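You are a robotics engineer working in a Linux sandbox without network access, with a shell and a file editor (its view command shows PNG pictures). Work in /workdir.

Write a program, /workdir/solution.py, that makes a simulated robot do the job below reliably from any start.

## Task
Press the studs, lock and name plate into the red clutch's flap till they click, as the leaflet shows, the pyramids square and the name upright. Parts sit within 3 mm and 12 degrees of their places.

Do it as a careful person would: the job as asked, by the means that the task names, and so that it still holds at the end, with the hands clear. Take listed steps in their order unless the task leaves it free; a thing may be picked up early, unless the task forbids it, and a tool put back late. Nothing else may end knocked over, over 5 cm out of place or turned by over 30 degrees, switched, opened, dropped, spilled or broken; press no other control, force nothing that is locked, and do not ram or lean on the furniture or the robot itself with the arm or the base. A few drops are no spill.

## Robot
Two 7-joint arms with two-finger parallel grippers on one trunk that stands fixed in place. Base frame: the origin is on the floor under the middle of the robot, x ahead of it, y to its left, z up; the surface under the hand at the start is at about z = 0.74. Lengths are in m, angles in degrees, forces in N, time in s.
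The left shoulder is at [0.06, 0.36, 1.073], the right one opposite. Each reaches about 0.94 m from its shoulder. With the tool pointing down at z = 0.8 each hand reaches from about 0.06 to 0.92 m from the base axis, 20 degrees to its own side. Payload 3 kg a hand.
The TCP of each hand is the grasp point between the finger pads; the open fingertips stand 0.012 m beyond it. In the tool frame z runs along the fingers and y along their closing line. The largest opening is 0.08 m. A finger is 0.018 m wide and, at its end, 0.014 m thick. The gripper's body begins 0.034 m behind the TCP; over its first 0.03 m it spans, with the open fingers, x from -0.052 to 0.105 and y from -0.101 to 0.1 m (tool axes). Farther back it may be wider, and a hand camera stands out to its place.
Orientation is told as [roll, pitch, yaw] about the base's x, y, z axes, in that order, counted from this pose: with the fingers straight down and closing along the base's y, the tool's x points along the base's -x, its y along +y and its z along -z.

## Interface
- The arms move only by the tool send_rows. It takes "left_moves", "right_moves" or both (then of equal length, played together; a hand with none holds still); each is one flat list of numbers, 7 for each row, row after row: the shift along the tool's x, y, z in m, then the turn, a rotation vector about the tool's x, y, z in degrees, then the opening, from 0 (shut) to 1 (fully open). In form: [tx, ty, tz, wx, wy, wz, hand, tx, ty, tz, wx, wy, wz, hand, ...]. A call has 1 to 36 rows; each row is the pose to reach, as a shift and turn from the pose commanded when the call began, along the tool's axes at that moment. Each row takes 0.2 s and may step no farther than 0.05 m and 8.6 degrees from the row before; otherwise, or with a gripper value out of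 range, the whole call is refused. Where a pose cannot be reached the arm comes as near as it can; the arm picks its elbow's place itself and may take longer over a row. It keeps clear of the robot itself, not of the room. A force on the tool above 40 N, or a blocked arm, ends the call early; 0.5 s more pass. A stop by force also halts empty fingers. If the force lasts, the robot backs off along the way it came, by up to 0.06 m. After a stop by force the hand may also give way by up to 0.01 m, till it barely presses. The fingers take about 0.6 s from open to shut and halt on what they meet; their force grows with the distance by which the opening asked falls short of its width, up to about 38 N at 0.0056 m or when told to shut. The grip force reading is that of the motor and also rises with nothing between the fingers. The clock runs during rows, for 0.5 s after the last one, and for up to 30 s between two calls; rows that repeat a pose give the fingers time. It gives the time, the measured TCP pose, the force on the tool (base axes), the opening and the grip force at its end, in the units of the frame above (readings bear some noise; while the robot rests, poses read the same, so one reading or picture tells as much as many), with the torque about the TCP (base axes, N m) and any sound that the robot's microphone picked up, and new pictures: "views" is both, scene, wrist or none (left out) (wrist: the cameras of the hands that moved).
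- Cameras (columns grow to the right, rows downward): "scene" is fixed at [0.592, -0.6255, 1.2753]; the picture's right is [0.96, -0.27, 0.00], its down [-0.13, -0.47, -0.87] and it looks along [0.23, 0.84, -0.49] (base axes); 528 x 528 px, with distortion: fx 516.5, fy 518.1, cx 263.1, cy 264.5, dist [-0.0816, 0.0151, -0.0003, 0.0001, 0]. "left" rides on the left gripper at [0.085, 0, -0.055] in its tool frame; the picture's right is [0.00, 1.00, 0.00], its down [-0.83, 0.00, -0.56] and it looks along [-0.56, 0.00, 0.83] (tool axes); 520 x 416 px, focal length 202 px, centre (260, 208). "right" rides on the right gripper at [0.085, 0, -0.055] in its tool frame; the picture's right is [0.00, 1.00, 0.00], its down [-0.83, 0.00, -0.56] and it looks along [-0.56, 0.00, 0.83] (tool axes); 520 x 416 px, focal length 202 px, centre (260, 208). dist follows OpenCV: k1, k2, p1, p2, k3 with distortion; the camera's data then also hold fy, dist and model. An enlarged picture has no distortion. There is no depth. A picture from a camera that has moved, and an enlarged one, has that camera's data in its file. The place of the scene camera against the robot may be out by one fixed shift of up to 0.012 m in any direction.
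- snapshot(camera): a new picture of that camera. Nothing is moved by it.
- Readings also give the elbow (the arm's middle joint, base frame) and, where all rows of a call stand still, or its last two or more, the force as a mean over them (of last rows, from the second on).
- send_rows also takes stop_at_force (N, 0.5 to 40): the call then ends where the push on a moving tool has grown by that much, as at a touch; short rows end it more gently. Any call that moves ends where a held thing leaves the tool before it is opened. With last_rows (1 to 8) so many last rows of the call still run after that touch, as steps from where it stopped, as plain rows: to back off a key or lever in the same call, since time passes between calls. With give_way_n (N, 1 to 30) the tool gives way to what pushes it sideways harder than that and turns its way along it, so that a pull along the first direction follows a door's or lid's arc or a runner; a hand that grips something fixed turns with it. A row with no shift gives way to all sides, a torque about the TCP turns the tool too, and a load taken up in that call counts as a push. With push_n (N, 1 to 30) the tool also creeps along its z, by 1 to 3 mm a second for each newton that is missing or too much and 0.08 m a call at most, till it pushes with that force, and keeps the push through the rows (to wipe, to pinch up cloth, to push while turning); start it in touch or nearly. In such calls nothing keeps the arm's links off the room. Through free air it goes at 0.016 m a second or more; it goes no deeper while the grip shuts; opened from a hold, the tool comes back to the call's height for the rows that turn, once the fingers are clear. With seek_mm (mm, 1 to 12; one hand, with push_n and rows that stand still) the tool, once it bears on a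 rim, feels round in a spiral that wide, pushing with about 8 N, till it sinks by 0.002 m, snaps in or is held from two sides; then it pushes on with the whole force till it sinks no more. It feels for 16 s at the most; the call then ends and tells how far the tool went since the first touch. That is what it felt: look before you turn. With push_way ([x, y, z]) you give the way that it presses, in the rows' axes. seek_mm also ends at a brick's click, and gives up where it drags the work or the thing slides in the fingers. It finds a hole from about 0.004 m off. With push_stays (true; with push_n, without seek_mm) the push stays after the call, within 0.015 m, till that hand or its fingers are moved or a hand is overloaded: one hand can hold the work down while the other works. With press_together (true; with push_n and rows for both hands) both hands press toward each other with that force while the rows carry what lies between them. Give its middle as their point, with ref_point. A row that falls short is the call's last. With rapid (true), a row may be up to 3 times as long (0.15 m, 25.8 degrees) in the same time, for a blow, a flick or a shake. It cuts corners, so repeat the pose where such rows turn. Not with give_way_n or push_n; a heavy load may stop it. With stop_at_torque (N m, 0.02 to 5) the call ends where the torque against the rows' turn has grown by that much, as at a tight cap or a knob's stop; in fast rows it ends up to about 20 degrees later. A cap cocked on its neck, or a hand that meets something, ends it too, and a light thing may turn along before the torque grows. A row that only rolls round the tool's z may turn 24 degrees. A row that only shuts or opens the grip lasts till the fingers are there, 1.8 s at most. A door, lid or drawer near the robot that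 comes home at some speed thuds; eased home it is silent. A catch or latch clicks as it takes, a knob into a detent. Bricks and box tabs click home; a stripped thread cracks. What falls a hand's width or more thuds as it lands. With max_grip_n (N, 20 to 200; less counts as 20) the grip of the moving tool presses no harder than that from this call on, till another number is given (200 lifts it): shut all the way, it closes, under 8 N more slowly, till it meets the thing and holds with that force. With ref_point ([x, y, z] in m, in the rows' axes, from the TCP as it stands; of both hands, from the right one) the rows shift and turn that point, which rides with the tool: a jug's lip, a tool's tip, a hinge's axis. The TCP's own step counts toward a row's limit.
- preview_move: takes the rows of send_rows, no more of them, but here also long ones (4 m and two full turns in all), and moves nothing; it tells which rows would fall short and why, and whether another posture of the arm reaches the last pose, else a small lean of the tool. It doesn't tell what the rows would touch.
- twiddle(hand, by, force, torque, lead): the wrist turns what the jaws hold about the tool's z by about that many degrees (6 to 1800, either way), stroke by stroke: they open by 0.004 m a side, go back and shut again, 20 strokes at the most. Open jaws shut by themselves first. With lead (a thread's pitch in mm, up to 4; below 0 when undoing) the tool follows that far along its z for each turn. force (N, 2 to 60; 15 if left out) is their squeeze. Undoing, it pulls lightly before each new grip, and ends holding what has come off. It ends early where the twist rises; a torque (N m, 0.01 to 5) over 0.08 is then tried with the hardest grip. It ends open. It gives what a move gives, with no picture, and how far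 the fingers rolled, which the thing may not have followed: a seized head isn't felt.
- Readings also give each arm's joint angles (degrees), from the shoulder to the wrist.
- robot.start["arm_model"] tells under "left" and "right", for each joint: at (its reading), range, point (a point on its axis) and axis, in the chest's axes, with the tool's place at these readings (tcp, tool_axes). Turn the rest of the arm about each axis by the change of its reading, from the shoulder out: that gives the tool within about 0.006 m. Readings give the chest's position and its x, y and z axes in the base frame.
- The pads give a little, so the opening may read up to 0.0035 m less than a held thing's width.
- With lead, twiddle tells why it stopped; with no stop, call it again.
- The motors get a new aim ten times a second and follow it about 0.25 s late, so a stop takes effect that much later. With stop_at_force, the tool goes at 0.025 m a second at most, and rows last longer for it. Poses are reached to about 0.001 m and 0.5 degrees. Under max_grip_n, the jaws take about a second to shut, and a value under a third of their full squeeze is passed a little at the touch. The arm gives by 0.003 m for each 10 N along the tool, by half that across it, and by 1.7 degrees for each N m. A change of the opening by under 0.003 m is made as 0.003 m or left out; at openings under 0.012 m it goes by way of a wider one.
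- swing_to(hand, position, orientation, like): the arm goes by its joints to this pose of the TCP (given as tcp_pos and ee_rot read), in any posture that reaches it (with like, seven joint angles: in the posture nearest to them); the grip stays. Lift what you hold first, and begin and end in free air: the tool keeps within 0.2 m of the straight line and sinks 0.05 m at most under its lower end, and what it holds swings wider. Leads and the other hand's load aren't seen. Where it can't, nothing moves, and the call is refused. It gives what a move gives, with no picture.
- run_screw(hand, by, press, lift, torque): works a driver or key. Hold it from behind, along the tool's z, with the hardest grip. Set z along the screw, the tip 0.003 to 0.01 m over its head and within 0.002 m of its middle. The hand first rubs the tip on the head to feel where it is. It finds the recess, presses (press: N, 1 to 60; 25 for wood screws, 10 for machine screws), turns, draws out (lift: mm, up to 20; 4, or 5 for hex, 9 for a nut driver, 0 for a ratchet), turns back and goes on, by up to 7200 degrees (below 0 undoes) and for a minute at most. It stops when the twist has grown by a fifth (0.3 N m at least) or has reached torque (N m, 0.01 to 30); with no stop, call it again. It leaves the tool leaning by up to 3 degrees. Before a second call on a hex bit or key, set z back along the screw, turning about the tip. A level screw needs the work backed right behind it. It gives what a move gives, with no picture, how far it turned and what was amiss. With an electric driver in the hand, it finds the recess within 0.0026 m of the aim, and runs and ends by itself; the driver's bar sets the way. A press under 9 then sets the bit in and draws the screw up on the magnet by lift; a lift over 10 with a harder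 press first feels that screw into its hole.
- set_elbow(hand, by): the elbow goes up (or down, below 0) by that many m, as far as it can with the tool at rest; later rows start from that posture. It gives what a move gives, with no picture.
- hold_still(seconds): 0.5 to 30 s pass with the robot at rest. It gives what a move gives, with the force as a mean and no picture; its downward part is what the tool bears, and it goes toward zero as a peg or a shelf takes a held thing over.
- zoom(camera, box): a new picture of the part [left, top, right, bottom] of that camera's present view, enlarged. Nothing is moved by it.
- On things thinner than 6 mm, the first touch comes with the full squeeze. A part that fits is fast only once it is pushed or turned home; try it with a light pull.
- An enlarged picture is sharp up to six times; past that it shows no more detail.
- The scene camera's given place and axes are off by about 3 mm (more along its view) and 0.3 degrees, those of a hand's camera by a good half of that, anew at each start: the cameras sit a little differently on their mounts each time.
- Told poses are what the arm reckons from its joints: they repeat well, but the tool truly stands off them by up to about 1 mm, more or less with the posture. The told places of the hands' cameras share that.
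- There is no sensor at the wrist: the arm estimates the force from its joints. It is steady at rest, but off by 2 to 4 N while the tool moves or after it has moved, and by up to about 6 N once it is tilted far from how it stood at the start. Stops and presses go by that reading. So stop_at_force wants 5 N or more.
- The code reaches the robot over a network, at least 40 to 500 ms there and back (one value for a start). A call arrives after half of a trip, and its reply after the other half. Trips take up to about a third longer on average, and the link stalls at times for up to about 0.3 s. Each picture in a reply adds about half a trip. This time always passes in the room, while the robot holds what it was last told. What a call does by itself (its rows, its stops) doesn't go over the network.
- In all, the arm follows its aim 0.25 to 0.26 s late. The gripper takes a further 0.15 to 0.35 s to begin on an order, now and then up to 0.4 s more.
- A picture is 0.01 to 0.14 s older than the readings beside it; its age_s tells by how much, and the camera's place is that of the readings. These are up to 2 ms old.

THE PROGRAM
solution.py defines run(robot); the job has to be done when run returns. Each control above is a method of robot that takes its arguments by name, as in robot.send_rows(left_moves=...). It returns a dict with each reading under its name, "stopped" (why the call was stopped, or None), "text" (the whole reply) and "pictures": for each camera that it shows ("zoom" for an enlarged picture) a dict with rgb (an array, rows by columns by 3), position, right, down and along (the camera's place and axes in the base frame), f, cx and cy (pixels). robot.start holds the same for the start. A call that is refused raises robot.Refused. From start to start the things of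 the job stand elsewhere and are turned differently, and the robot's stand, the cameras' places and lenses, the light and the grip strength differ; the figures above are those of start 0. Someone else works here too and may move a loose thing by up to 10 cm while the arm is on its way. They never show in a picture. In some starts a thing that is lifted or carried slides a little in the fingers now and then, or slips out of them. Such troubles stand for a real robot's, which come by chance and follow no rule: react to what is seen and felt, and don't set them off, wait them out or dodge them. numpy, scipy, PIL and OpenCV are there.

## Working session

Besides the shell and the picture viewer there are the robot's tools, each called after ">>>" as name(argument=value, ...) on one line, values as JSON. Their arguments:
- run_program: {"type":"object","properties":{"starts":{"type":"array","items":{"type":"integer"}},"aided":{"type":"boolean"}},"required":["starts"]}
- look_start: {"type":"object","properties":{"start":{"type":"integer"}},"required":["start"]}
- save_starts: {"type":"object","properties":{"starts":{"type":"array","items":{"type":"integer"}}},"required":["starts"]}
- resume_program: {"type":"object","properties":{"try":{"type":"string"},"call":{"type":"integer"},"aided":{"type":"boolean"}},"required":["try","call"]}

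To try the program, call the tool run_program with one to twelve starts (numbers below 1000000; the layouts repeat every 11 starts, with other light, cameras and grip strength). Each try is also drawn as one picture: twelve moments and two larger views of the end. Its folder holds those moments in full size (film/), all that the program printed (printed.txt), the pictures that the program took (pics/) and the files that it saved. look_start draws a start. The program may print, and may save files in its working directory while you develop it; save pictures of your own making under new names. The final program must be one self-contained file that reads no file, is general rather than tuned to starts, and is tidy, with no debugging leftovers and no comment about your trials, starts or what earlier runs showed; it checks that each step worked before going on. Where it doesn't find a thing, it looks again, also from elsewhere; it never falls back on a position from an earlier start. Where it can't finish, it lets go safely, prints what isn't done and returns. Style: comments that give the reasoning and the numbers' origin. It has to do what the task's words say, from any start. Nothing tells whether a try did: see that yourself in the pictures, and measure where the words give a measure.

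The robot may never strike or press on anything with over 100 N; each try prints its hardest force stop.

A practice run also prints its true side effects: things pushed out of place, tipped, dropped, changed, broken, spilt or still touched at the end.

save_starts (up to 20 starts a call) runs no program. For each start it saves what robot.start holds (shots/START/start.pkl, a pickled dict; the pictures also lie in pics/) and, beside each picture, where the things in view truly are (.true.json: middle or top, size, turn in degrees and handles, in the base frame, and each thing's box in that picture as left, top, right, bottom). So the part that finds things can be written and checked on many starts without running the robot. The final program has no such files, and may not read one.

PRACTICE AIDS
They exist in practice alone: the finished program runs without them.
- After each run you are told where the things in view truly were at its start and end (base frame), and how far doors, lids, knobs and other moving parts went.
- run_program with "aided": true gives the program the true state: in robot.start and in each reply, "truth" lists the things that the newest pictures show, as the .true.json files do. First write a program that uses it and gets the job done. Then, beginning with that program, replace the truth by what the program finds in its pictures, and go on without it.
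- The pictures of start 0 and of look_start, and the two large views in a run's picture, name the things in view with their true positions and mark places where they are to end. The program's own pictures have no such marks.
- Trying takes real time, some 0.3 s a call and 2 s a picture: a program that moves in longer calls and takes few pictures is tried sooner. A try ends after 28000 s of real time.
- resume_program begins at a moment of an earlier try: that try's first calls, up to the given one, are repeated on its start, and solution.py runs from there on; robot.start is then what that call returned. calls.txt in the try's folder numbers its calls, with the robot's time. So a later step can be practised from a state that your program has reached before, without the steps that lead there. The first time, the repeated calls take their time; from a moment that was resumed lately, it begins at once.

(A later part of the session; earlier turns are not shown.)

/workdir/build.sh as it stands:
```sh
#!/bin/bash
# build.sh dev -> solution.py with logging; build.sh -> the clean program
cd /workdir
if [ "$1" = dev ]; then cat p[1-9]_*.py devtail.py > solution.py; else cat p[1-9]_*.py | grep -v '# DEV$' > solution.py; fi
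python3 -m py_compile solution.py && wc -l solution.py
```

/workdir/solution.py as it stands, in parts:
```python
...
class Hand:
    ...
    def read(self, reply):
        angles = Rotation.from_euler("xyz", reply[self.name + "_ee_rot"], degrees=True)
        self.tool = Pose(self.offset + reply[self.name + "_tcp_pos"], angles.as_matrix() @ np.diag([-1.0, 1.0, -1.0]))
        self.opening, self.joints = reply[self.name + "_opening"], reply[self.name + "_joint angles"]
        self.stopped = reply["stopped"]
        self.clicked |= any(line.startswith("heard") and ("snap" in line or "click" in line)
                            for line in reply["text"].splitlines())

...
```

>>> run_program(starts=[1501,1502,1503,1504,1505,1506,1507,1508,1509,1510,1511,1512], aided=true)

```text
start 1501: the program ran to its end; ended at 641 s after 316 calls; force stops 0; side effects: none; picture: runs/039_start1501/film.png
truly, at the start (base frame, m): pyramid stud middle [0.771, 0.326, 0.767], turned -90.0 degrees; pyramid stud middle [0.771, 0.28, 0.767], turned -90.0 degrees; pyramid stud middle [0.771, 0.234, 0.767], turned -90.0 degrees; pyramid stud middle [0.771, 0.188, 0.767], turned -90.0 degrees; dome stud middle [0.771, -0.144, 0.767], turned -90.0 degrees; dome stud middle [0.771, -0.19, 0.767], turned -90.0 degrees; dome stud middle [0.771, -0.236, 0.767], turned -90.0 degrees; dome stud middle [0.771, -0.282, 0.767], turned -90.0 degrees; cone stud middle [0.851, 0.293, 0.768], turned -90.0 degrees; cone stud middle [0.851, 0.247, 0.768], turned -90.0 degrees; cone stud middle [0.851, 0.201, 0.768], turned -90.0 degrees; turn lock middle [0.851, -0.167, 0.77], turned -90.0 degrees; name plate middle [0.851, -0.253, 0.764], turned -90.0 degrees; box clutch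 middle [0.786, 0.022, 0.771], turned -90.0 degrees; clutch board middle [0.826, 0.022, 0.752], turned -90.0 degrees
truly, at the end (base frame, m): pyramid stud middle [0.823, -0.058, 0.793], turned -90.0 degrees; pyramid stud middle [0.761, -0.058, 0.793], turned -90.0 degrees; pyramid stud middle [0.762, 0.102, 0.793], turned -90.0 degrees; pyramid stud middle [0.824, 0.102, 0.793], turned -90.0 degrees; dome stud middle [0.762, 0.069, 0.793], turned -75.0 degrees; dome stud middle [0.762, -0.025, 0.793], turned -50.0 degrees; dome stud middle [0.824, 0.069, 0.793], turned -69.0 degrees; dome stud middle [0.824, -0.025, 0.793], turned -48.0 degrees; cone stud middle [0.792, -0.042, 0.794], turned -112.0 degrees; cone stud middle [0.793, 0.022, 0.794], turned -105.0 degrees; cone stud middle [0.793, 0.085, 0.794], turned -99.0 degrees; turn lock middle [0.762, 0.022, 0.796], turned 90.0 degrees; name plate middle [0.824, 0.022, 0.79], turned -91.0 degrees
Trying again, as the part slipped out of the right hand.
Trying again, as the part slipped out of the right hand.
Trying again, as the part slipped out of the right hand.
All parts have clicked home.

start 1502: the program ran to its end; ended at 451 s after 255 calls; force stops 0; side effects: none; picture: runs/039_start1502/film.png
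truly, at the start (base frame, m): pyramid stud middle [0.771, 0.426, 0.767], turned -90.0 degrees; pyramid stud middle [0.771, 0.38, 0.767], turned -90.0 degrees; pyramid stud middle [0.771, 0.334, 0.767], turned -90.0 degrees; pyramid stud middle [0.771, 0.288, 0.767], turned -90.0 degrees; dome stud middle [0.771, -0.044, 0.767], turned -90.0 degrees; dome stud middle [0.771, -0.09, 0.767], turned -90.0 degrees; dome stud middle [0.771, -0.136, 0.767], turned -90.0 degrees; dome stud middle [0.771, -0.182, 0.767], turned -90.0 degrees; cone stud middle [0.851, 0.393, 0.768], turned -90.0 degrees; cone stud middle [0.851, 0.347, 0.768], turned -90.0 degrees; cone stud middle [0.851, 0.301, 0.768], turned -90.0 degrees; turn lock middle [0.851, -0.067, 0.77], turned -90.0 degrees; name plate middle [0.851, -0.153, 0.764], turned -90.0 degrees; parcel scale switch middle [0.75, -0.604, 0.945], turned to -7.0 degrees (shut -7.0, open 7.0); parcel scale tare key middle [0.573, -0.922, 0.95], slid to -0.0 (shut 0.0, open 0.002); parcel scale pan middle [0.758, -0.78, 0.999], slid to -0.0 (shut -0.002, open 0.012)
truly, at the end (base frame, m): pyramid stud middle [0.764, 0.202, 0.793], turned -90.0 degrees; pyramid stud middle [0.766, 0.042, 0.793], turned -89.0 degrees; pyramid stud middle [0.828, 0.042, 0.793], turned -89.0 degrees; pyramid stud middle [0.826, 0.202, 0.793], turned -90.0 degrees; dome stud middle [0.827, 0.169, 0.793], turned -19.0 degrees; dome stud middle [0.765, 0.169, 0.793], turned -24.0 degrees; dome stud middle [0.765, 0.075, 0.793], turned -52.0 degrees; dome stud middle [0.827, 0.075, 0.793], turned -53.0 degrees; cone stud middle [0.796, 0.186, 0.794], turned -104.0 degrees; cone stud middle [0.796, 0.122, 0.794], turned -110.0 degrees; cone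 stud middle [0.796, 0.059, 0.794], turned -102.0 degrees; turn lock middle [0.765, 0.122, 0.796], turned -89.0 degrees; name plate middle [0.827, 0.122, 0.79], turned -90.0 degrees
truly, parts that move: parcel scale switch turns from -7 (shut) to 7 (open) degrees: -7 at the start, -7 to -7 on the way, -7 at the end; parcel scale tare key slides from 0 (shut) to 2 (open) mm: -0 at the start, -0 to -0 on the way, -0 at the end; parcel scale pan slides from -2 (shut) to 12 (open) mm: -0 at the start, -0 to -0 on the way, -0 at the end
Trying again, as the part slipped out of the right hand.
All parts have clicked home.

start 1503: the program ran to its end; ended at 356 s after 230 calls; force stops 0; side effects: none; picture: runs/039_start1503/film.png
truly, at the start (base frame, m): pyramid stud middle [0.771, 0.326, 0.767], turned -90.0 degrees; pyramid stud middle [0.771, 0.28, 0.767], turned -90.0 degrees; pyramid stud middle [0.771, 0.234, 0.767], turned -90.0 degrees; pyramid stud middle [0.771, 0.188, 0.767], turned -90.0 degrees; dome stud middle [0.771, -0.144, 0.767], turned -90.0 degrees; dome stud middle [0.771, -0.19, 0.767], turned -90.0 degrees; dome stud middle [0.771, -0.236, 0.767], turned -90.0 degrees; dome stud middle [0.771, -0.282, 0.767], turned -90.0 degrees; cone stud middle [0.851, 0.293, 0.768], turned -90.0 degrees; cone stud middle [0.851, 0.247, 0.768], turned -90.0 degrees; cone stud middle [0.851, 0.201, 0.768], turned -90.0 degrees; turn lock middle [0.851, -0.167, 0.77], turned -90.0 degrees; name plate middle [0.851, -0.253, 0.764], turned -90.0 degrees; box clutch middle [0.786, 0.022, 0.771], turned -90.0 degrees
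truly, at the end (base frame, m): pyramid stud middle [0.825, -0.058, 0.793], turned -90.0 degrees; pyramid stud middle [0.763, -0.057, 0.793], turned -90.0 degrees; pyramid stud middle [0.764, 0.103, 0.793], turned -90.0 degrees; pyramid stud middle [0.826, 0.102, 0.793], turned -90.0 degrees; dome stud middle [0.763, 0.07, 0.793], turned -75.0 degrees; dome stud middle [0.763, -0.024, 0.793], turned -50.0 degrees; dome stud middle [0.825, 0.069, 0.793], turned -67.0 degrees; dome stud middle [0.825, -0.025, 0.793], turned -41.0 degrees; cone stud middle [0.794, -0.041, 0.794], turned -112.0 degrees; cone stud middle [0.794, 0.022, 0.794], turned -105.0 degrees; cone stud middle [0.795, 0.086, 0.794], turned -99.0 degrees; turn lock middle [0.763, 0.023, 0.796], turned -90.0 degrees; name plate middle [0.825, 0.022, 0.79], turned -91.0 degrees; parcel scale switch middle [0.75, -0.704, 0.945], turned to -7.0 degrees (shut -7.0, open 7.0)
truly, parts that move: parcel scale switch turns from -7 (shut) to 7 (open) degrees: -7 at the start, -7 to -7 on the way, -7 at the end
All parts have clicked home.

start 1504: the program ran to its end; ended at 404 s after 227 calls; force stops 0; side effects: none; picture: runs/039_start1504/film.png
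truly, at the start (base frame, m): pyramid stud middle [0.771, 0.326, 0.767], turned -90.0 degrees; pyramid stud middle [0.771, 0.28, 0.767], turned -90.0 degrees; pyramid stud middle [0.771, 0.234, 0.767], turned -90.0 degrees; pyramid stud middle [0.771, 0.188, 0.767], turned -90.0 degrees; dome stud middle [0.771, -0.144, 0.767], turned -90.0 degrees; dome stud middle [0.771, -0.19, 0.767], turned -90.0 degrees; dome stud middle [0.771, -0.236, 0.767], turned -90.0 degrees; dome stud middle [0.771, -0.282, 0.767], turned -90.0 degrees; cone stud middle [0.851, 0.293, 0.768], turned -90.0 degrees; cone stud middle [0.851, 0.247, 0.768], turned -90.0 degrees; cone stud middle [0.851, 0.201, 0.768], turned -90.0 degrees; turn lock middle [0.851, -0.167, 0.77], turned -90.0 degrees; name plate middle [0.851, -0.253, 0.764], turned -90.0 degrees; box clutch middle [0.786, 0.022, 0.771], turned -90.0 degrees
truly, at the end (base frame, m): pyramid stud middle [0.824, -0.058, 0.793], turned -90.0 degrees; pyramid stud middle [0.762, -0.058, 0.793], turned -90.0 degrees; pyramid stud middle [0.762, 0.102, 0.793], turned -90.0 degrees; pyramid stud middle [0.824, 0.102, 0.793], turned -90.0 degrees; dome stud middle [0.762, 0.069, 0.793], turned -75.0 degrees; dome stud middle [0.762, -0.025, 0.793], turned -50.0 degrees; dome stud middle [0.824, 0.069, 0.793], turned -65.0 degrees; dome stud middle [0.824, -0.025, 0.793], turned -44.0 degrees; cone stud middle [0.793, -0.041, 0.794], turned -111.0 degrees; cone stud middle [0.793, 0.086, 0.794], turned -99.0 degrees; cone stud middle [0.793, 0.022, 0.794], turned -105.0 degrees; turn lock middle [0.762, 0.022, 0.796], turned -90.0 degrees; name plate middle [0.824, 0.022, 0.79], turned -90.0 degrees
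truly, parts that move: parcel scale switch turns from -7 (shut) to 7 (open) degrees: -7 at the start, -7 to -7 on the way, -7 at the end
All parts have clicked home.

start 1505: the program ran to its end; ended at 357 s after 230 calls; force stops 0; side effects: none; picture: runs/039_start1505/film.png
truly, at the start (base frame, m): pyramid stud middle [0.771, 0.326, 0.767], turned -90.0 degrees; pyramid stud middle [0.771, 0.28, 0.767], turned -90.0 degrees; pyramid stud middle [0.771, 0.234, 0.767], turned -90.0 degrees; pyramid stud middle [0.771, 0.188, 0.767], turned -90.0 degrees; dome stud middle [0.771, -0.144, 0.767], turned -90.0 degrees; dome stud middle [0.771, -0.19, 0.767], turned -90.0 degrees; dome stud middle [0.771, -0.236, 0.767], turned -90.0 degrees; dome stud middle [0.771, -0.282, 0.767], turned -90.0 degrees; cone stud middle [0.851, 0.293, 0.768], turned -90.0 degrees; cone stud middle [0.851, 0.247, 0.768], turned -90.0 degrees; cone stud middle [0.851, 0.201, 0.768], turned -90.0 degrees; turn lock middle [0.851, -0.167, 0.77], turned -90.0 degrees; name plate middle [0.851, -0.253, 0.764], turned -90.0 degrees
truly, at the end (base frame, m): pyramid stud middle [0.825, -0.058, 0.793], turned -91.0 degrees; pyramid stud middle [0.763, -0.058, 0.793], turned -90.0 degrees; pyramid stud middle [0.763, 0.102, 0.793], turned -90.0 degrees; pyramid stud middle [0.825, 0.102, 0.793], turned -90.0 degrees; dome stud middle [0.763, 0.069, 0.793], turned -75.0 degrees; dome stud middle [0.763, -0.025, 0.793], turned -50.0 degrees; dome stud middle [0.825, 0.069, 0.793], turned -67.0 degrees; dome stud middle [0.825, -0.025, 0.793], turned -41.0 degrees; cone stud middle [0.794, -0.042, 0.794], turned -110.0 degrees; cone stud middle [0.794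, 0.022, 0.794], turned -104.0 degrees; cone stud middle [0.794, 0.085, 0.794], turned -98.0 degrees; turn lock middle [0.763, 0.022, 0.796], turned -90.0 degrees; name plate middle [0.825, 0.022, 0.79], turned -90.0 degrees
All parts have clicked home.

start 1506: the program ran to its end; ended at 389 s after 231 calls; force stops 0; side effects: none; picture: runs/039_start1506/film.png
truly, at the start (base frame, m): pyramid stud middle [0.771, 0.326, 0.767], turned -90.0 degrees; pyramid stud middle [0.771, 0.28, 0.767], turned -90.0 degrees; pyramid stud middle [0.771, 0.234, 0.767], turned -90.0 degrees; pyramid stud middle [0.771, 0.188, 0.767], turned -90.0 degrees; dome stud middle [0.771, -0.144, 0.767], turned -90.0 degrees; dome stud middle [0.771, -0.19, 0.767], turned -90.0 degrees; dome stud middle [0.771, -0.236, 0.767], turned -90.0 degrees; dome stud middle [0.771, -0.282, 0.767], turned -90.0 degrees; cone stud middle [0.851, 0.293, 0.768], turned -90.0 degrees; cone stud middle [0.851, 0.247, 0.768], turned -90.0 degrees; cone stud middle [0.851, 0.201, 0.768], turned -90.0 degrees; turn lock middle [0.851, -0.167, 0.77], turned -90.0 degrees; name plate middle [0.851, -0.253, 0.764], turned -90.0 degrees; box clutch middle [0.786, 0.022, 0.771], turned -90.0 degrees; clutch board middle [0.826, 0.022, 0.752], turned -90.0 degrees
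truly, at the end (base frame, m): pyramid stud middle [0.824, -0.058, 0.793], turned -90.0 degrees; pyramid stud middle [0.762, -0.058, 0.793], turned -91.0 degrees; pyramid stud middle [0.763, 0.102, 0.793], turned -90.0 degrees; pyramid stud middle [0.825, 0.102, 0.793], turned -90.0 degrees; dome stud middle [0.763, 0.069, 0.793], turned -75.0 degrees; dome stud middle [0.762, -0.025, 0.793], turned -50.0 degrees; dome stud middle [0.825, 0.069, 0.793], turned -67.0 degrees; dome stud middle [0.824, -0.025, 0.793], turned -42.0 degrees; cone stud middle [0.793, -0.041, 0.794], turned -110.0 degrees; cone stud middle [0.793, 0.022, 0.794], turned -104.0 degrees; cone stud middle [0.794, 0.086, 0.794], turned -99.0 degrees; turn lock middle [0.762, 0.022, 0.796], turned -91.0 degrees; name plate middle [0.824, 0.022, 0.79], turned -90.0 degrees; parcel scale switch middle [0.75, -0.704, 0.945], turned to -7.0 degrees (shut -7.0, open 7.0)
truly, parts that move: parcel scale switch turns from -7 (shut) to 7 (open) degrees: -7 at the start, -7 to -7 on the way, -7 at the end
All parts have clicked home.

start 1507: the program ran to its end; ended at 454 s after 230 calls; force stops 0; side effects: none; picture: runs/039_start1507/film.png
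truly, at the start (base frame, m): pyramid stud middle [0.771, 0.426, 0.767], turned -90.0 degrees; pyramid stud middle [0.771, 0.38, 0.767], turned -90.0 degrees; pyramid stud middle [0.771, 0.334, 0.767], turned -90.0 degrees; pyramid stud middle [0.771, 0.288, 0.767], turned -90.0 degrees; dome stud middle [0.771, -0.044, 0.767], turned -90.0 degrees; dome stud middle [0.771, -0.09, 0.767], turned -90.0 degrees; dome stud middle [0.771, -0.136, 0.767], turned -90.0 degrees; dome stud middle [0.771, -0.182, 0.767], turned -90.0 degrees; cone stud middle [0.851, 0.393, 0.768], turned -90.0 degrees; cone stud middle [0.851, 0.347, 0.768], turned -90.0 degrees; cone stud middle [0.851, 0.301, 0.768], turned -90.0 degrees; turn lock middle [0.851, -0.067, 0.77], turned -90.0 degrees; name plate middle [0.851, -0.153, 0.764], turned -90.0 degrees; box clutch middle [0.786, 0.122, 0.771], turned -90.0 degrees
truly, at the end (base frame, m): pyramid stud middle [0.762, 0.203, 0.793], turned -90.0 degrees; pyramid stud middle [0.762, 0.043, 0.793], turned -90.0 degrees; pyramid stud middle [0.824, 0.043, 0.793], turned -90.0 degrees; pyramid stud middle [0.824, 0.203, 0.793], turned -90.0 degrees; dome stud middle [0.824, 0.17, 0.793], turned -14.0 degrees; dome stud middle [0.762, 0.17, 0.793], turned -25.0 degrees; dome stud middle [0.762, 0.076, 0.793], turned -53.0 degrees; dome stud middle [0.824, 0.076, 0.793], turned -54.0 degrees; cone stud middle [0.793, 0.186, 0.794], turned -105.0 degrees; cone stud middle [0.793, 0.059, 0.794], turned -110.0 degrees; cone stud middle [0.793, 0.123, 0.794], turned -99.0 degrees; turn lock middle [0.762, 0.123, 0.796], turned -90.0 degrees; name plate middle [0.824, 0.123, 0.79], turned -90.0 degrees; parcel scale switch middle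 [0.75, -0.604, 0.945], turned to -7.0 degrees (shut -7.0, open 7.0)
truly, parts that move: parcel scale switch turns from -7 (shut) to 7 (open) degrees: -7 at the start, -7 to -7 on the way, -7 at the end
All parts have clicked home.

start 1508: the program ran to its end; ended at 392 s after 234 calls; force stops 0; side effects: none; picture: runs/039_start1508/film.png
truly, at the start (base frame, m): pyramid stud middle [0.771, 0.426, 0.767], turned -90.0 degrees; pyramid stud middle [0.771, 0.38, 0.767], turned -90.0 degrees; pyramid stud middle [0.771, 0.334, 0.767], turned -90.0 degrees; pyramid stud middle [0.771, 0.288, 0.767], turned -90.0 degrees; dome stud middle [0.771, -0.044, 0.767], turned -90.0 degrees; dome stud middle [0.771, -0.09, 0.767], turned -90.0 degrees; dome stud middle [0.771, -0.136, 0.767], turned -90.0 degrees; dome stud middle [0.771, -0.182, 0.767], turned -90.0 degrees; cone stud middle [0.851, 0.393, 0.768], turned -90.0 degrees; cone stud middle [0.851, 0.347, 0.768], turned -90.0 degrees; cone stud middle [0.851, 0.301, 0.768], turned -90.0 degrees; turn lock middle [0.851, -0.067, 0.77], turned -90.0 degrees; name plate middle [0.851, -0.153, 0.764], turned -90.0 degrees; box clutch middle [0.786, 0.122, 0.771], turned -90.0 degrees
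truly, at the end (base frame, m): pyramid stud middle [0.762, 0.202, 0.793], turned -90.0 degrees; pyramid stud middle [0.762, 0.042, 0.793], turned -90.0 degrees; pyramid stud middle [0.824, 0.042, 0.793], turned -90.0 degrees; pyramid stud middle [0.824, 0.202, 0.793], turned -90.0 degrees; dome stud middle [0.824, 0.169, 0.793], turned -19.0 degrees; dome stud middle [0.762, 0.169, 0.793], turned -25.0 degrees; dome stud middle [0.762, 0.075, 0.793], turned -50.0 degrees; dome stud middle [0.824, 0.075, 0.793], turned -55.0 degrees; cone stud middle [0.793, 0.186, 0.794], turned -105.0 degrees; cone stud middle [0.793, 0.122, 0.794], turned -110.0 degrees; cone stud middle [0.793, 0.059, 0.794], turned -100.0 degrees; turn lock middle [0.762, 0.122, 0.796], turned -90.0 degrees; name plate middle [0.824, 0.122, 0.79], turned -90.0 degrees; parcel scale switch middle [0.75, -0.604, 0.945], turned to -7.0 degrees (shut -7.0, open 7.0)
truly, parts that move: parcel scale switch turns from -7 (shut) to 7 (open) degrees: -7 at the start, -7 to -7 on the way, -7 at the end
All parts have clicked home.

start 1509: the program ran to its end; ended at 353 s after 230 calls; force stops 0; side effects: none; picture: runs/039_start1509/film.png
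truly, at the start (base frame, m): pyramid stud middle [0.771, 0.326, 0.767], turned -90.0 degrees; pyramid stud middle [0.771, 0.28, 0.767], turned -90.0 degrees; pyramid stud middle [0.771, 0.234, 0.767], turned -90.0 degrees; pyramid stud middle [0.771, 0.188, 0.767], turned -90.0 degrees; dome stud middle [0.771, -0.144, 0.767], turned -90.0 degrees; dome stud middle [0.771, -0.19, 0.767], turned -90.0 degrees; dome stud middle [0.771, -0.236, 0.767], turned -90.0 degrees; dome stud middle [0.771, -0.282, 0.767], turned -90.0 degrees; cone stud middle [0.851, 0.293, 0.768], turned -90.0 degrees; cone stud middle [0.851, 0.247, 0.768], turned -90.0 degrees; cone stud middle [0.851, 0.201, 0.768], turned -90.0 degrees; turn lock middle [0.851, -0.167, 0.77], turned -90.0 degrees; name plate middle [0.851, -0.253, 0.764], turned -90.0 degrees; box clutch middle [0.786, 0.022, 0.771], turned -90.0 degrees; clutch board middle [0.826, 0.022, 0.752], turned -90.0 degrees
truly, at the end (base frame, m): pyramid stud middle [0.826, -0.058, 0.793], turned -90.0 degrees; pyramid stud middle [0.764, -0.058, 0.793], turned -90.0 degrees; pyramid stud middle [0.764, 0.102, 0.793], turned -90.0 degrees; pyramid stud middle [0.826, 0.102, 0.793], turned -90.0 degrees; dome stud middle [0.764, 0.069, 0.793], turned -75.0 degrees; dome stud middle [0.764, -0.025, 0.793], turned -50.0 degrees; dome stud middle [0.826, 0.069, 0.793], turned -65.0 degrees; dome stud middle [0.826, -0.025, 0.793], turned -42.0 degrees; cone stud middle [0.795, -0.041, 0.794], turned -112.0 degrees; cone stud middle [0.795, 0.086, 0.794], turned -98.0 degrees; cone stud middle [0.795, 0.022, 0.794], turned -105.0 degrees; turn lock middle [0.764, 0.022, 0.796], turned -90.0 degrees; name plate middle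 [0.826, 0.022, 0.79], turned -90.0 degrees
truly, parts that move: parcel scale switch turns from -7 (shut) to 7 (open) degrees: -7 at the start, -7 to -7 on the way, -7 at the end
All parts have clicked home.

start 1510: the program ran to its end; ended at 530 s after 264 calls; force stops 0; side effects: none; picture: runs/039_start1510/film.png
truly, at the start (base frame, m): pyramid stud middle [0.771, 0.276, 0.767], turned -90.0 degrees; pyramid stud middle [0.771, 0.23, 0.767], turned -90.0 degrees; pyramid stud middle [0.771, 0.184, 0.767], turned -90.0 degrees; pyramid stud middle [0.771, 0.138, 0.767], turned -90.0 degrees; dome stud middle [0.771, -0.194, 0.767], turned -90.0 degrees; dome stud middle [0.771, -0.24, 0.767], turned -90.0 degrees; dome stud middle [0.771, -0.286, 0.767], turned -90.0 degrees; dome stud middle [0.771, -0.332, 0.767], turned -90.0 degrees; cone stud middle [0.851, 0.243, 0.768], turned -90.0 degrees; cone stud middle [0.851, 0.197, 0.768], turned -90.0 degrees; cone stud middle [0.851, 0.151, 0.768], turned -90.0 degrees; turn lock middle [0.851, -0.217, 0.77], turned -90.0 degrees; name plate middle [0.851, -0.303, 0.764], turned -90.0 degrees; box clutch middle [0.786, -0.028, 0.771], turned -90.0 degrees; clutch board middle [0.826, -0.028, 0.752], turned -90.0 degrees
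truly, at the end (base frame, m): pyramid stud middle [0.824, -0.108, 0.793], turned -90.0 degrees; pyramid stud middle [0.762, -0.108, 0.793], turned -90.0 degrees; pyramid stud middle [0.761, 0.052, 0.793], turned -90.0 degrees; pyramid stud middle [0.823, 0.052, 0.793], turned -91.0 degrees; dome stud middle [0.823, 0.019, 0.793], turned -70.0 degrees; dome stud middle [0.824, -0.075, 0.793], turned -49.0 degrees; dome stud middle [0.762, -0.075, 0.793], turned -43.0 degrees; dome stud middle [0.761, 0.019, 0.793], turned -60.0 degrees; cone stud middle [0.793, -0.091, 0.794], turned -109.0 degrees; cone stud middle [0.792, -0.028, 0.794], turned -109.0 degrees; cone stud middle [0.792, 0.036, 0.794], turned 165.0 degrees; turn lock middle [0.761, -0.028, 0.796], turned -90.0 degrees; name plate middle [0.823, -0.028, 0.79], turned -90.0 degrees
Trying again, as the part slipped out of the left hand.
All parts have clicked home.

start 1511: the program ran to its end; ended at 407 s after 236 calls; force stops 0; side effects: none; picture: runs/039_start1511/film.png
truly, at the start (base frame, m): pyramid stud middle [0.771, 0.276, 0.767], turned -90.0 degrees; pyramid stud middle [0.771, 0.23, 0.767], turned -90.0 degrees; pyramid stud middle [0.771, 0.184, 0.767], turned -90.0 degrees; pyramid stud middle [0.771, 0.138, 0.767], turned -90.0 degrees; dome stud middle [0.771, -0.194, 0.767], turned -90.0 degrees; dome stud middle [0.771, -0.24, 0.767], turned -90.0 degrees; dome stud middle [0.771, -0.286, 0.767], turned -90.0 degrees; dome stud middle [0.771, -0.332, 0.767], turned -90.0 degrees; cone stud middle [0.851, 0.243, 0.768], turned -90.0 degrees; cone stud middle [0.851, 0.197, 0.768], turned -90.0 degrees; cone stud middle [0.851, 0.151, 0.768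], turned -90.0 degrees; turn lock middle [0.851, -0.217, 0.77], turned -90.0 degrees; name plate middle [0.851, -0.303, 0.764], turned -90.0 degrees; box clutch middle [0.786, -0.028, 0.771], turned -90.0 degrees
truly, at the end (base frame, m): pyramid stud middle [0.824, -0.108, 0.793], turned -90.0 degrees; pyramid stud middle [0.762, -0.108, 0.793], turned -90.0 degrees; pyramid stud middle [0.763, 0.052, 0.793], turned -90.0 degrees; pyramid stud middle [0.825, 0.052, 0.793], turned -90.0 degrees; dome stud middle [0.825, 0.019, 0.793], turned -70.0 degrees; dome stud middle [0.824, -0.075, 0.793], turned -46.0 degrees; dome stud middle [0.762, -0.075, 0.793], turned -41.0 degrees; dome stud middle [0.763, 0.019, 0.793], turned -60.0 degrees; cone stud middle [0.794, -0.028, 0.794], turned -109.0 degrees; cone stud middle [0.794, 0.036, 0.794], turned -104.0 degrees; cone stud middle [0.793, -0.091, 0.794], turned -105.0 degrees; turn lock middle [0.763, -0.028, 0.796], turned -90.0 degrees; name plate middle [0.825, -0.028, 0.79], turned -90.0 degrees
Trying again, as the part slipped out of the right hand.
All parts have clicked home.

start 1512: the program ran to its end; ended at 431 s after 251 calls; force stops 0; side effects: none; picture: runs/039_start1512/film.png
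truly, at the start (base frame, m): pyramid stud middle [0.771, 0.326, 0.767], turned -90.0 degrees; pyramid stud middle [0.771, 0.28, 0.767], turned -90.0 degrees; pyramid stud middle [0.771, 0.234, 0.767], turned -90.0 degrees; pyramid stud middle [0.771, 0.188, 0.767], turned -90.0 degrees; dome stud middle [0.771, -0.144, 0.767], turned -90.0 degrees; dome stud middle [0.771, -0.19, 0.767], turned -90.0 degrees; dome stud middle [0.771, -0.236, 0.767], turned -90.0 degrees; dome stud middle [0.771, -0.282, 0.767], turned -90.0 degrees; cone stud middle [0.851, 0.293, 0.768], turned -90.0 degrees; cone stud middle [0.851, 0.247, 0.768], turned -90.0 degrees; cone stud middle [0.851, 0.201, 0.768], turned -90.0 degrees; turn lock middle [0.851, -0.167, 0.77], turned -90.0 degrees; name plate middle [0.851, -0.253, 0.764], turned -90.0 degrees; box clutch middle [0.786, 0.022, 0.771], turned -90.0 degrees; clutch board middle [0.826, 0.022, 0.752], turned -90.0 degrees
truly, at the end (base frame, m): pyramid stud middle [0.825, -0.058, 0.793], turned -90.0 degrees; pyramid stud middle [0.763, -0.058, 0.793], turned -90.0 degrees; pyramid stud middle [0.763, 0.102, 0.793], turned -90.0 degrees; pyramid stud middle [0.825, 0.102, 0.793], turned -90.0 degrees; dome stud middle [0.763, 0.069, 0.793], turned -75.0 degrees; dome stud middle [0.763, -0.025, 0.793], turned -51.0 degrees; dome stud middle [0.825, 0.069, 0.793], turned -65.0 degrees; dome stud middle [0.825, -0.025, 0.793], turned -42.0 degrees; cone stud middle [0.794, -0.042, 0.794], turned -108.0 degrees; cone stud middle [0.794, 0.022, 0.794], turned -105.0 degrees; cone stud middle [0.794, 0.085, 0.794], turned -99.0 degrees; turn lock middle [0.763, 0.022, 0.796], turned -90.0 degrees; name plate middle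 [0.825, 0.022, 0.79], turned -90.0 degrees; parcel scale switch middle [0.75, -0.704, 0.945], turned to -7.0 degrees (shut -7.0, open 7.0)
truly, parts that move: parcel scale switch turns from -7 (shut) to 7 (open) degrees: -7 at the start, -7 to -7 on the way, -7 at the end
Trying again, as the part slipped out of the left hand.
All parts have clicked home.
```

```bash
cd /workdir; ./build.sh; python3 -m pyflakes solution.py 2>&1 | head; awk 'length>118{print FILENAME": "FNR": "length}' solution.py; grep -nE "DEV|note\(|WATCH|watched|open\(|truth" solution.py; python3 - <<'EOF'
import ast,re,collections
src=open('solution.py').read(); t=ast.parse(src)
names=collections.Counter(re.findall(r'[A-Za-z_]\w*',src))
for n in ast.walk(t):
    if isinstance(n,(ast.FunctionDef,ast.ClassDef)) and names[n.name]<2: print('unused',n.name)
    if isinstance(n,ast.Name) and isinstance(n.ctx,ast.Store) and names[n.id]<2: print('unused var',n.id)
    if isinstance(n,ast.Attribute) and isinstance(n.ctx,ast.Store) and names[n.attr]<2: print('unused attr',n.attr)
EOF
sed -n 338,385p solution.py; cp solution.py old/clean_040.py
```

```text
1415 solution.py
python3.13: No module named pyflakes
unused run
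unused __call__
unused __mul__
def camera_shift(picture):
    """How far the camera sits from its told place on the tool, from its view of the fingers.
    The jaws' opening is the yardstick for the distance."""
    grey = np.sqrt(picture.rgb.mean(2))
    edges = np.array([np.linspace([FINGER_SIDE, side * a[0], a[1]], [FINGER_SIDE, side * b[0], b[1]], 12)
                      * MM + [0, side * picture.opening / 2, 0] for side, a, b in FINGER_EDGES])
    ends = picture.project(picture.tool(edges[:, [0, -1]]))
    along = ends[:, 1] - ends[:, 0]
    right = (along[:, ::-1] * [-1, 1] / np.linalg.norm(along, axis=1)[:, None])[:, None]
    across = np.array([0.3, 0.3, 0.9])[:, None, None, None] * MM * picture.scale(picture.tool.p) * right

    def score(shift):
        pixels = picture.project(picture.tool(edges - shift))
        return (picture.sample(grey, pixels + across) - picture.sample(grey, pixels - across)).mean()

    return climb(score, [6 * MM] * 3, [13] * 3)


def find_clutch(picture, z):
    """The largest red patch as (area, pose), x across the clutch; None if there is none."""
    best = None
    for blob in blobs(cv2.morphologyEx(picture.mask("red"), cv2.MORPH_OPEN, disc(5))):
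        plan = picture.on_level(blob[:, 0] + 0.5, z)[:, :2].astype(np.float32)
        area = cv2.contourArea(plan)
        # A third of the clutch is more than any red drawing on the leaflet.
        if area > CLUTCH[0] * CLUTCH[1] / 3 and (best is None or area > best[0]):
            middle, (a, b), slant = cv2.minAreaRect(plan)
            best = area, level([*middle, z], wrap(slant + 90 * (a > b), 180))
    return best


def find_holes(picture, z):
    """Pixels of the dark round spots of a hole's size that have leather all round them."""
    red = picture.rgb[..., 0]
    width = HOLE * picture.scale(np.array([*picture.tool.p[:2], z]))
    leather = cv2.morphologyEx(red, cv2.MORPH_CLOSE, np.ones((int(2.2 * width) | 1,) * 2))
    around, found = picture.mask("red").astype(np.float32), []
    for blob in blobs(red < 0.55 * leather):
        moments = cv2.moments(blob)
        if moments["m00"] < 4:
            continue
        pixel = np.array([moments["m10"], moments["m01"]]) / moments["m00"] + 0.5
        point = picture.on_level(pixel, z)
        reach = np.linalg.norm(picture.on_level(blob[:, 0] + 0.5, z) - point, axis=1)
        if (0.3 * HOLE < reach.mean() < 0.65 * HOLE and reach.std() < 0.15 * reach.mean()
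                and picture.sample(around, picture.project(point + ring(3.5, 0))).mean() > 0.8):
            found.append(pixel)
    return np.array(found).reshape(-1, 2)
```

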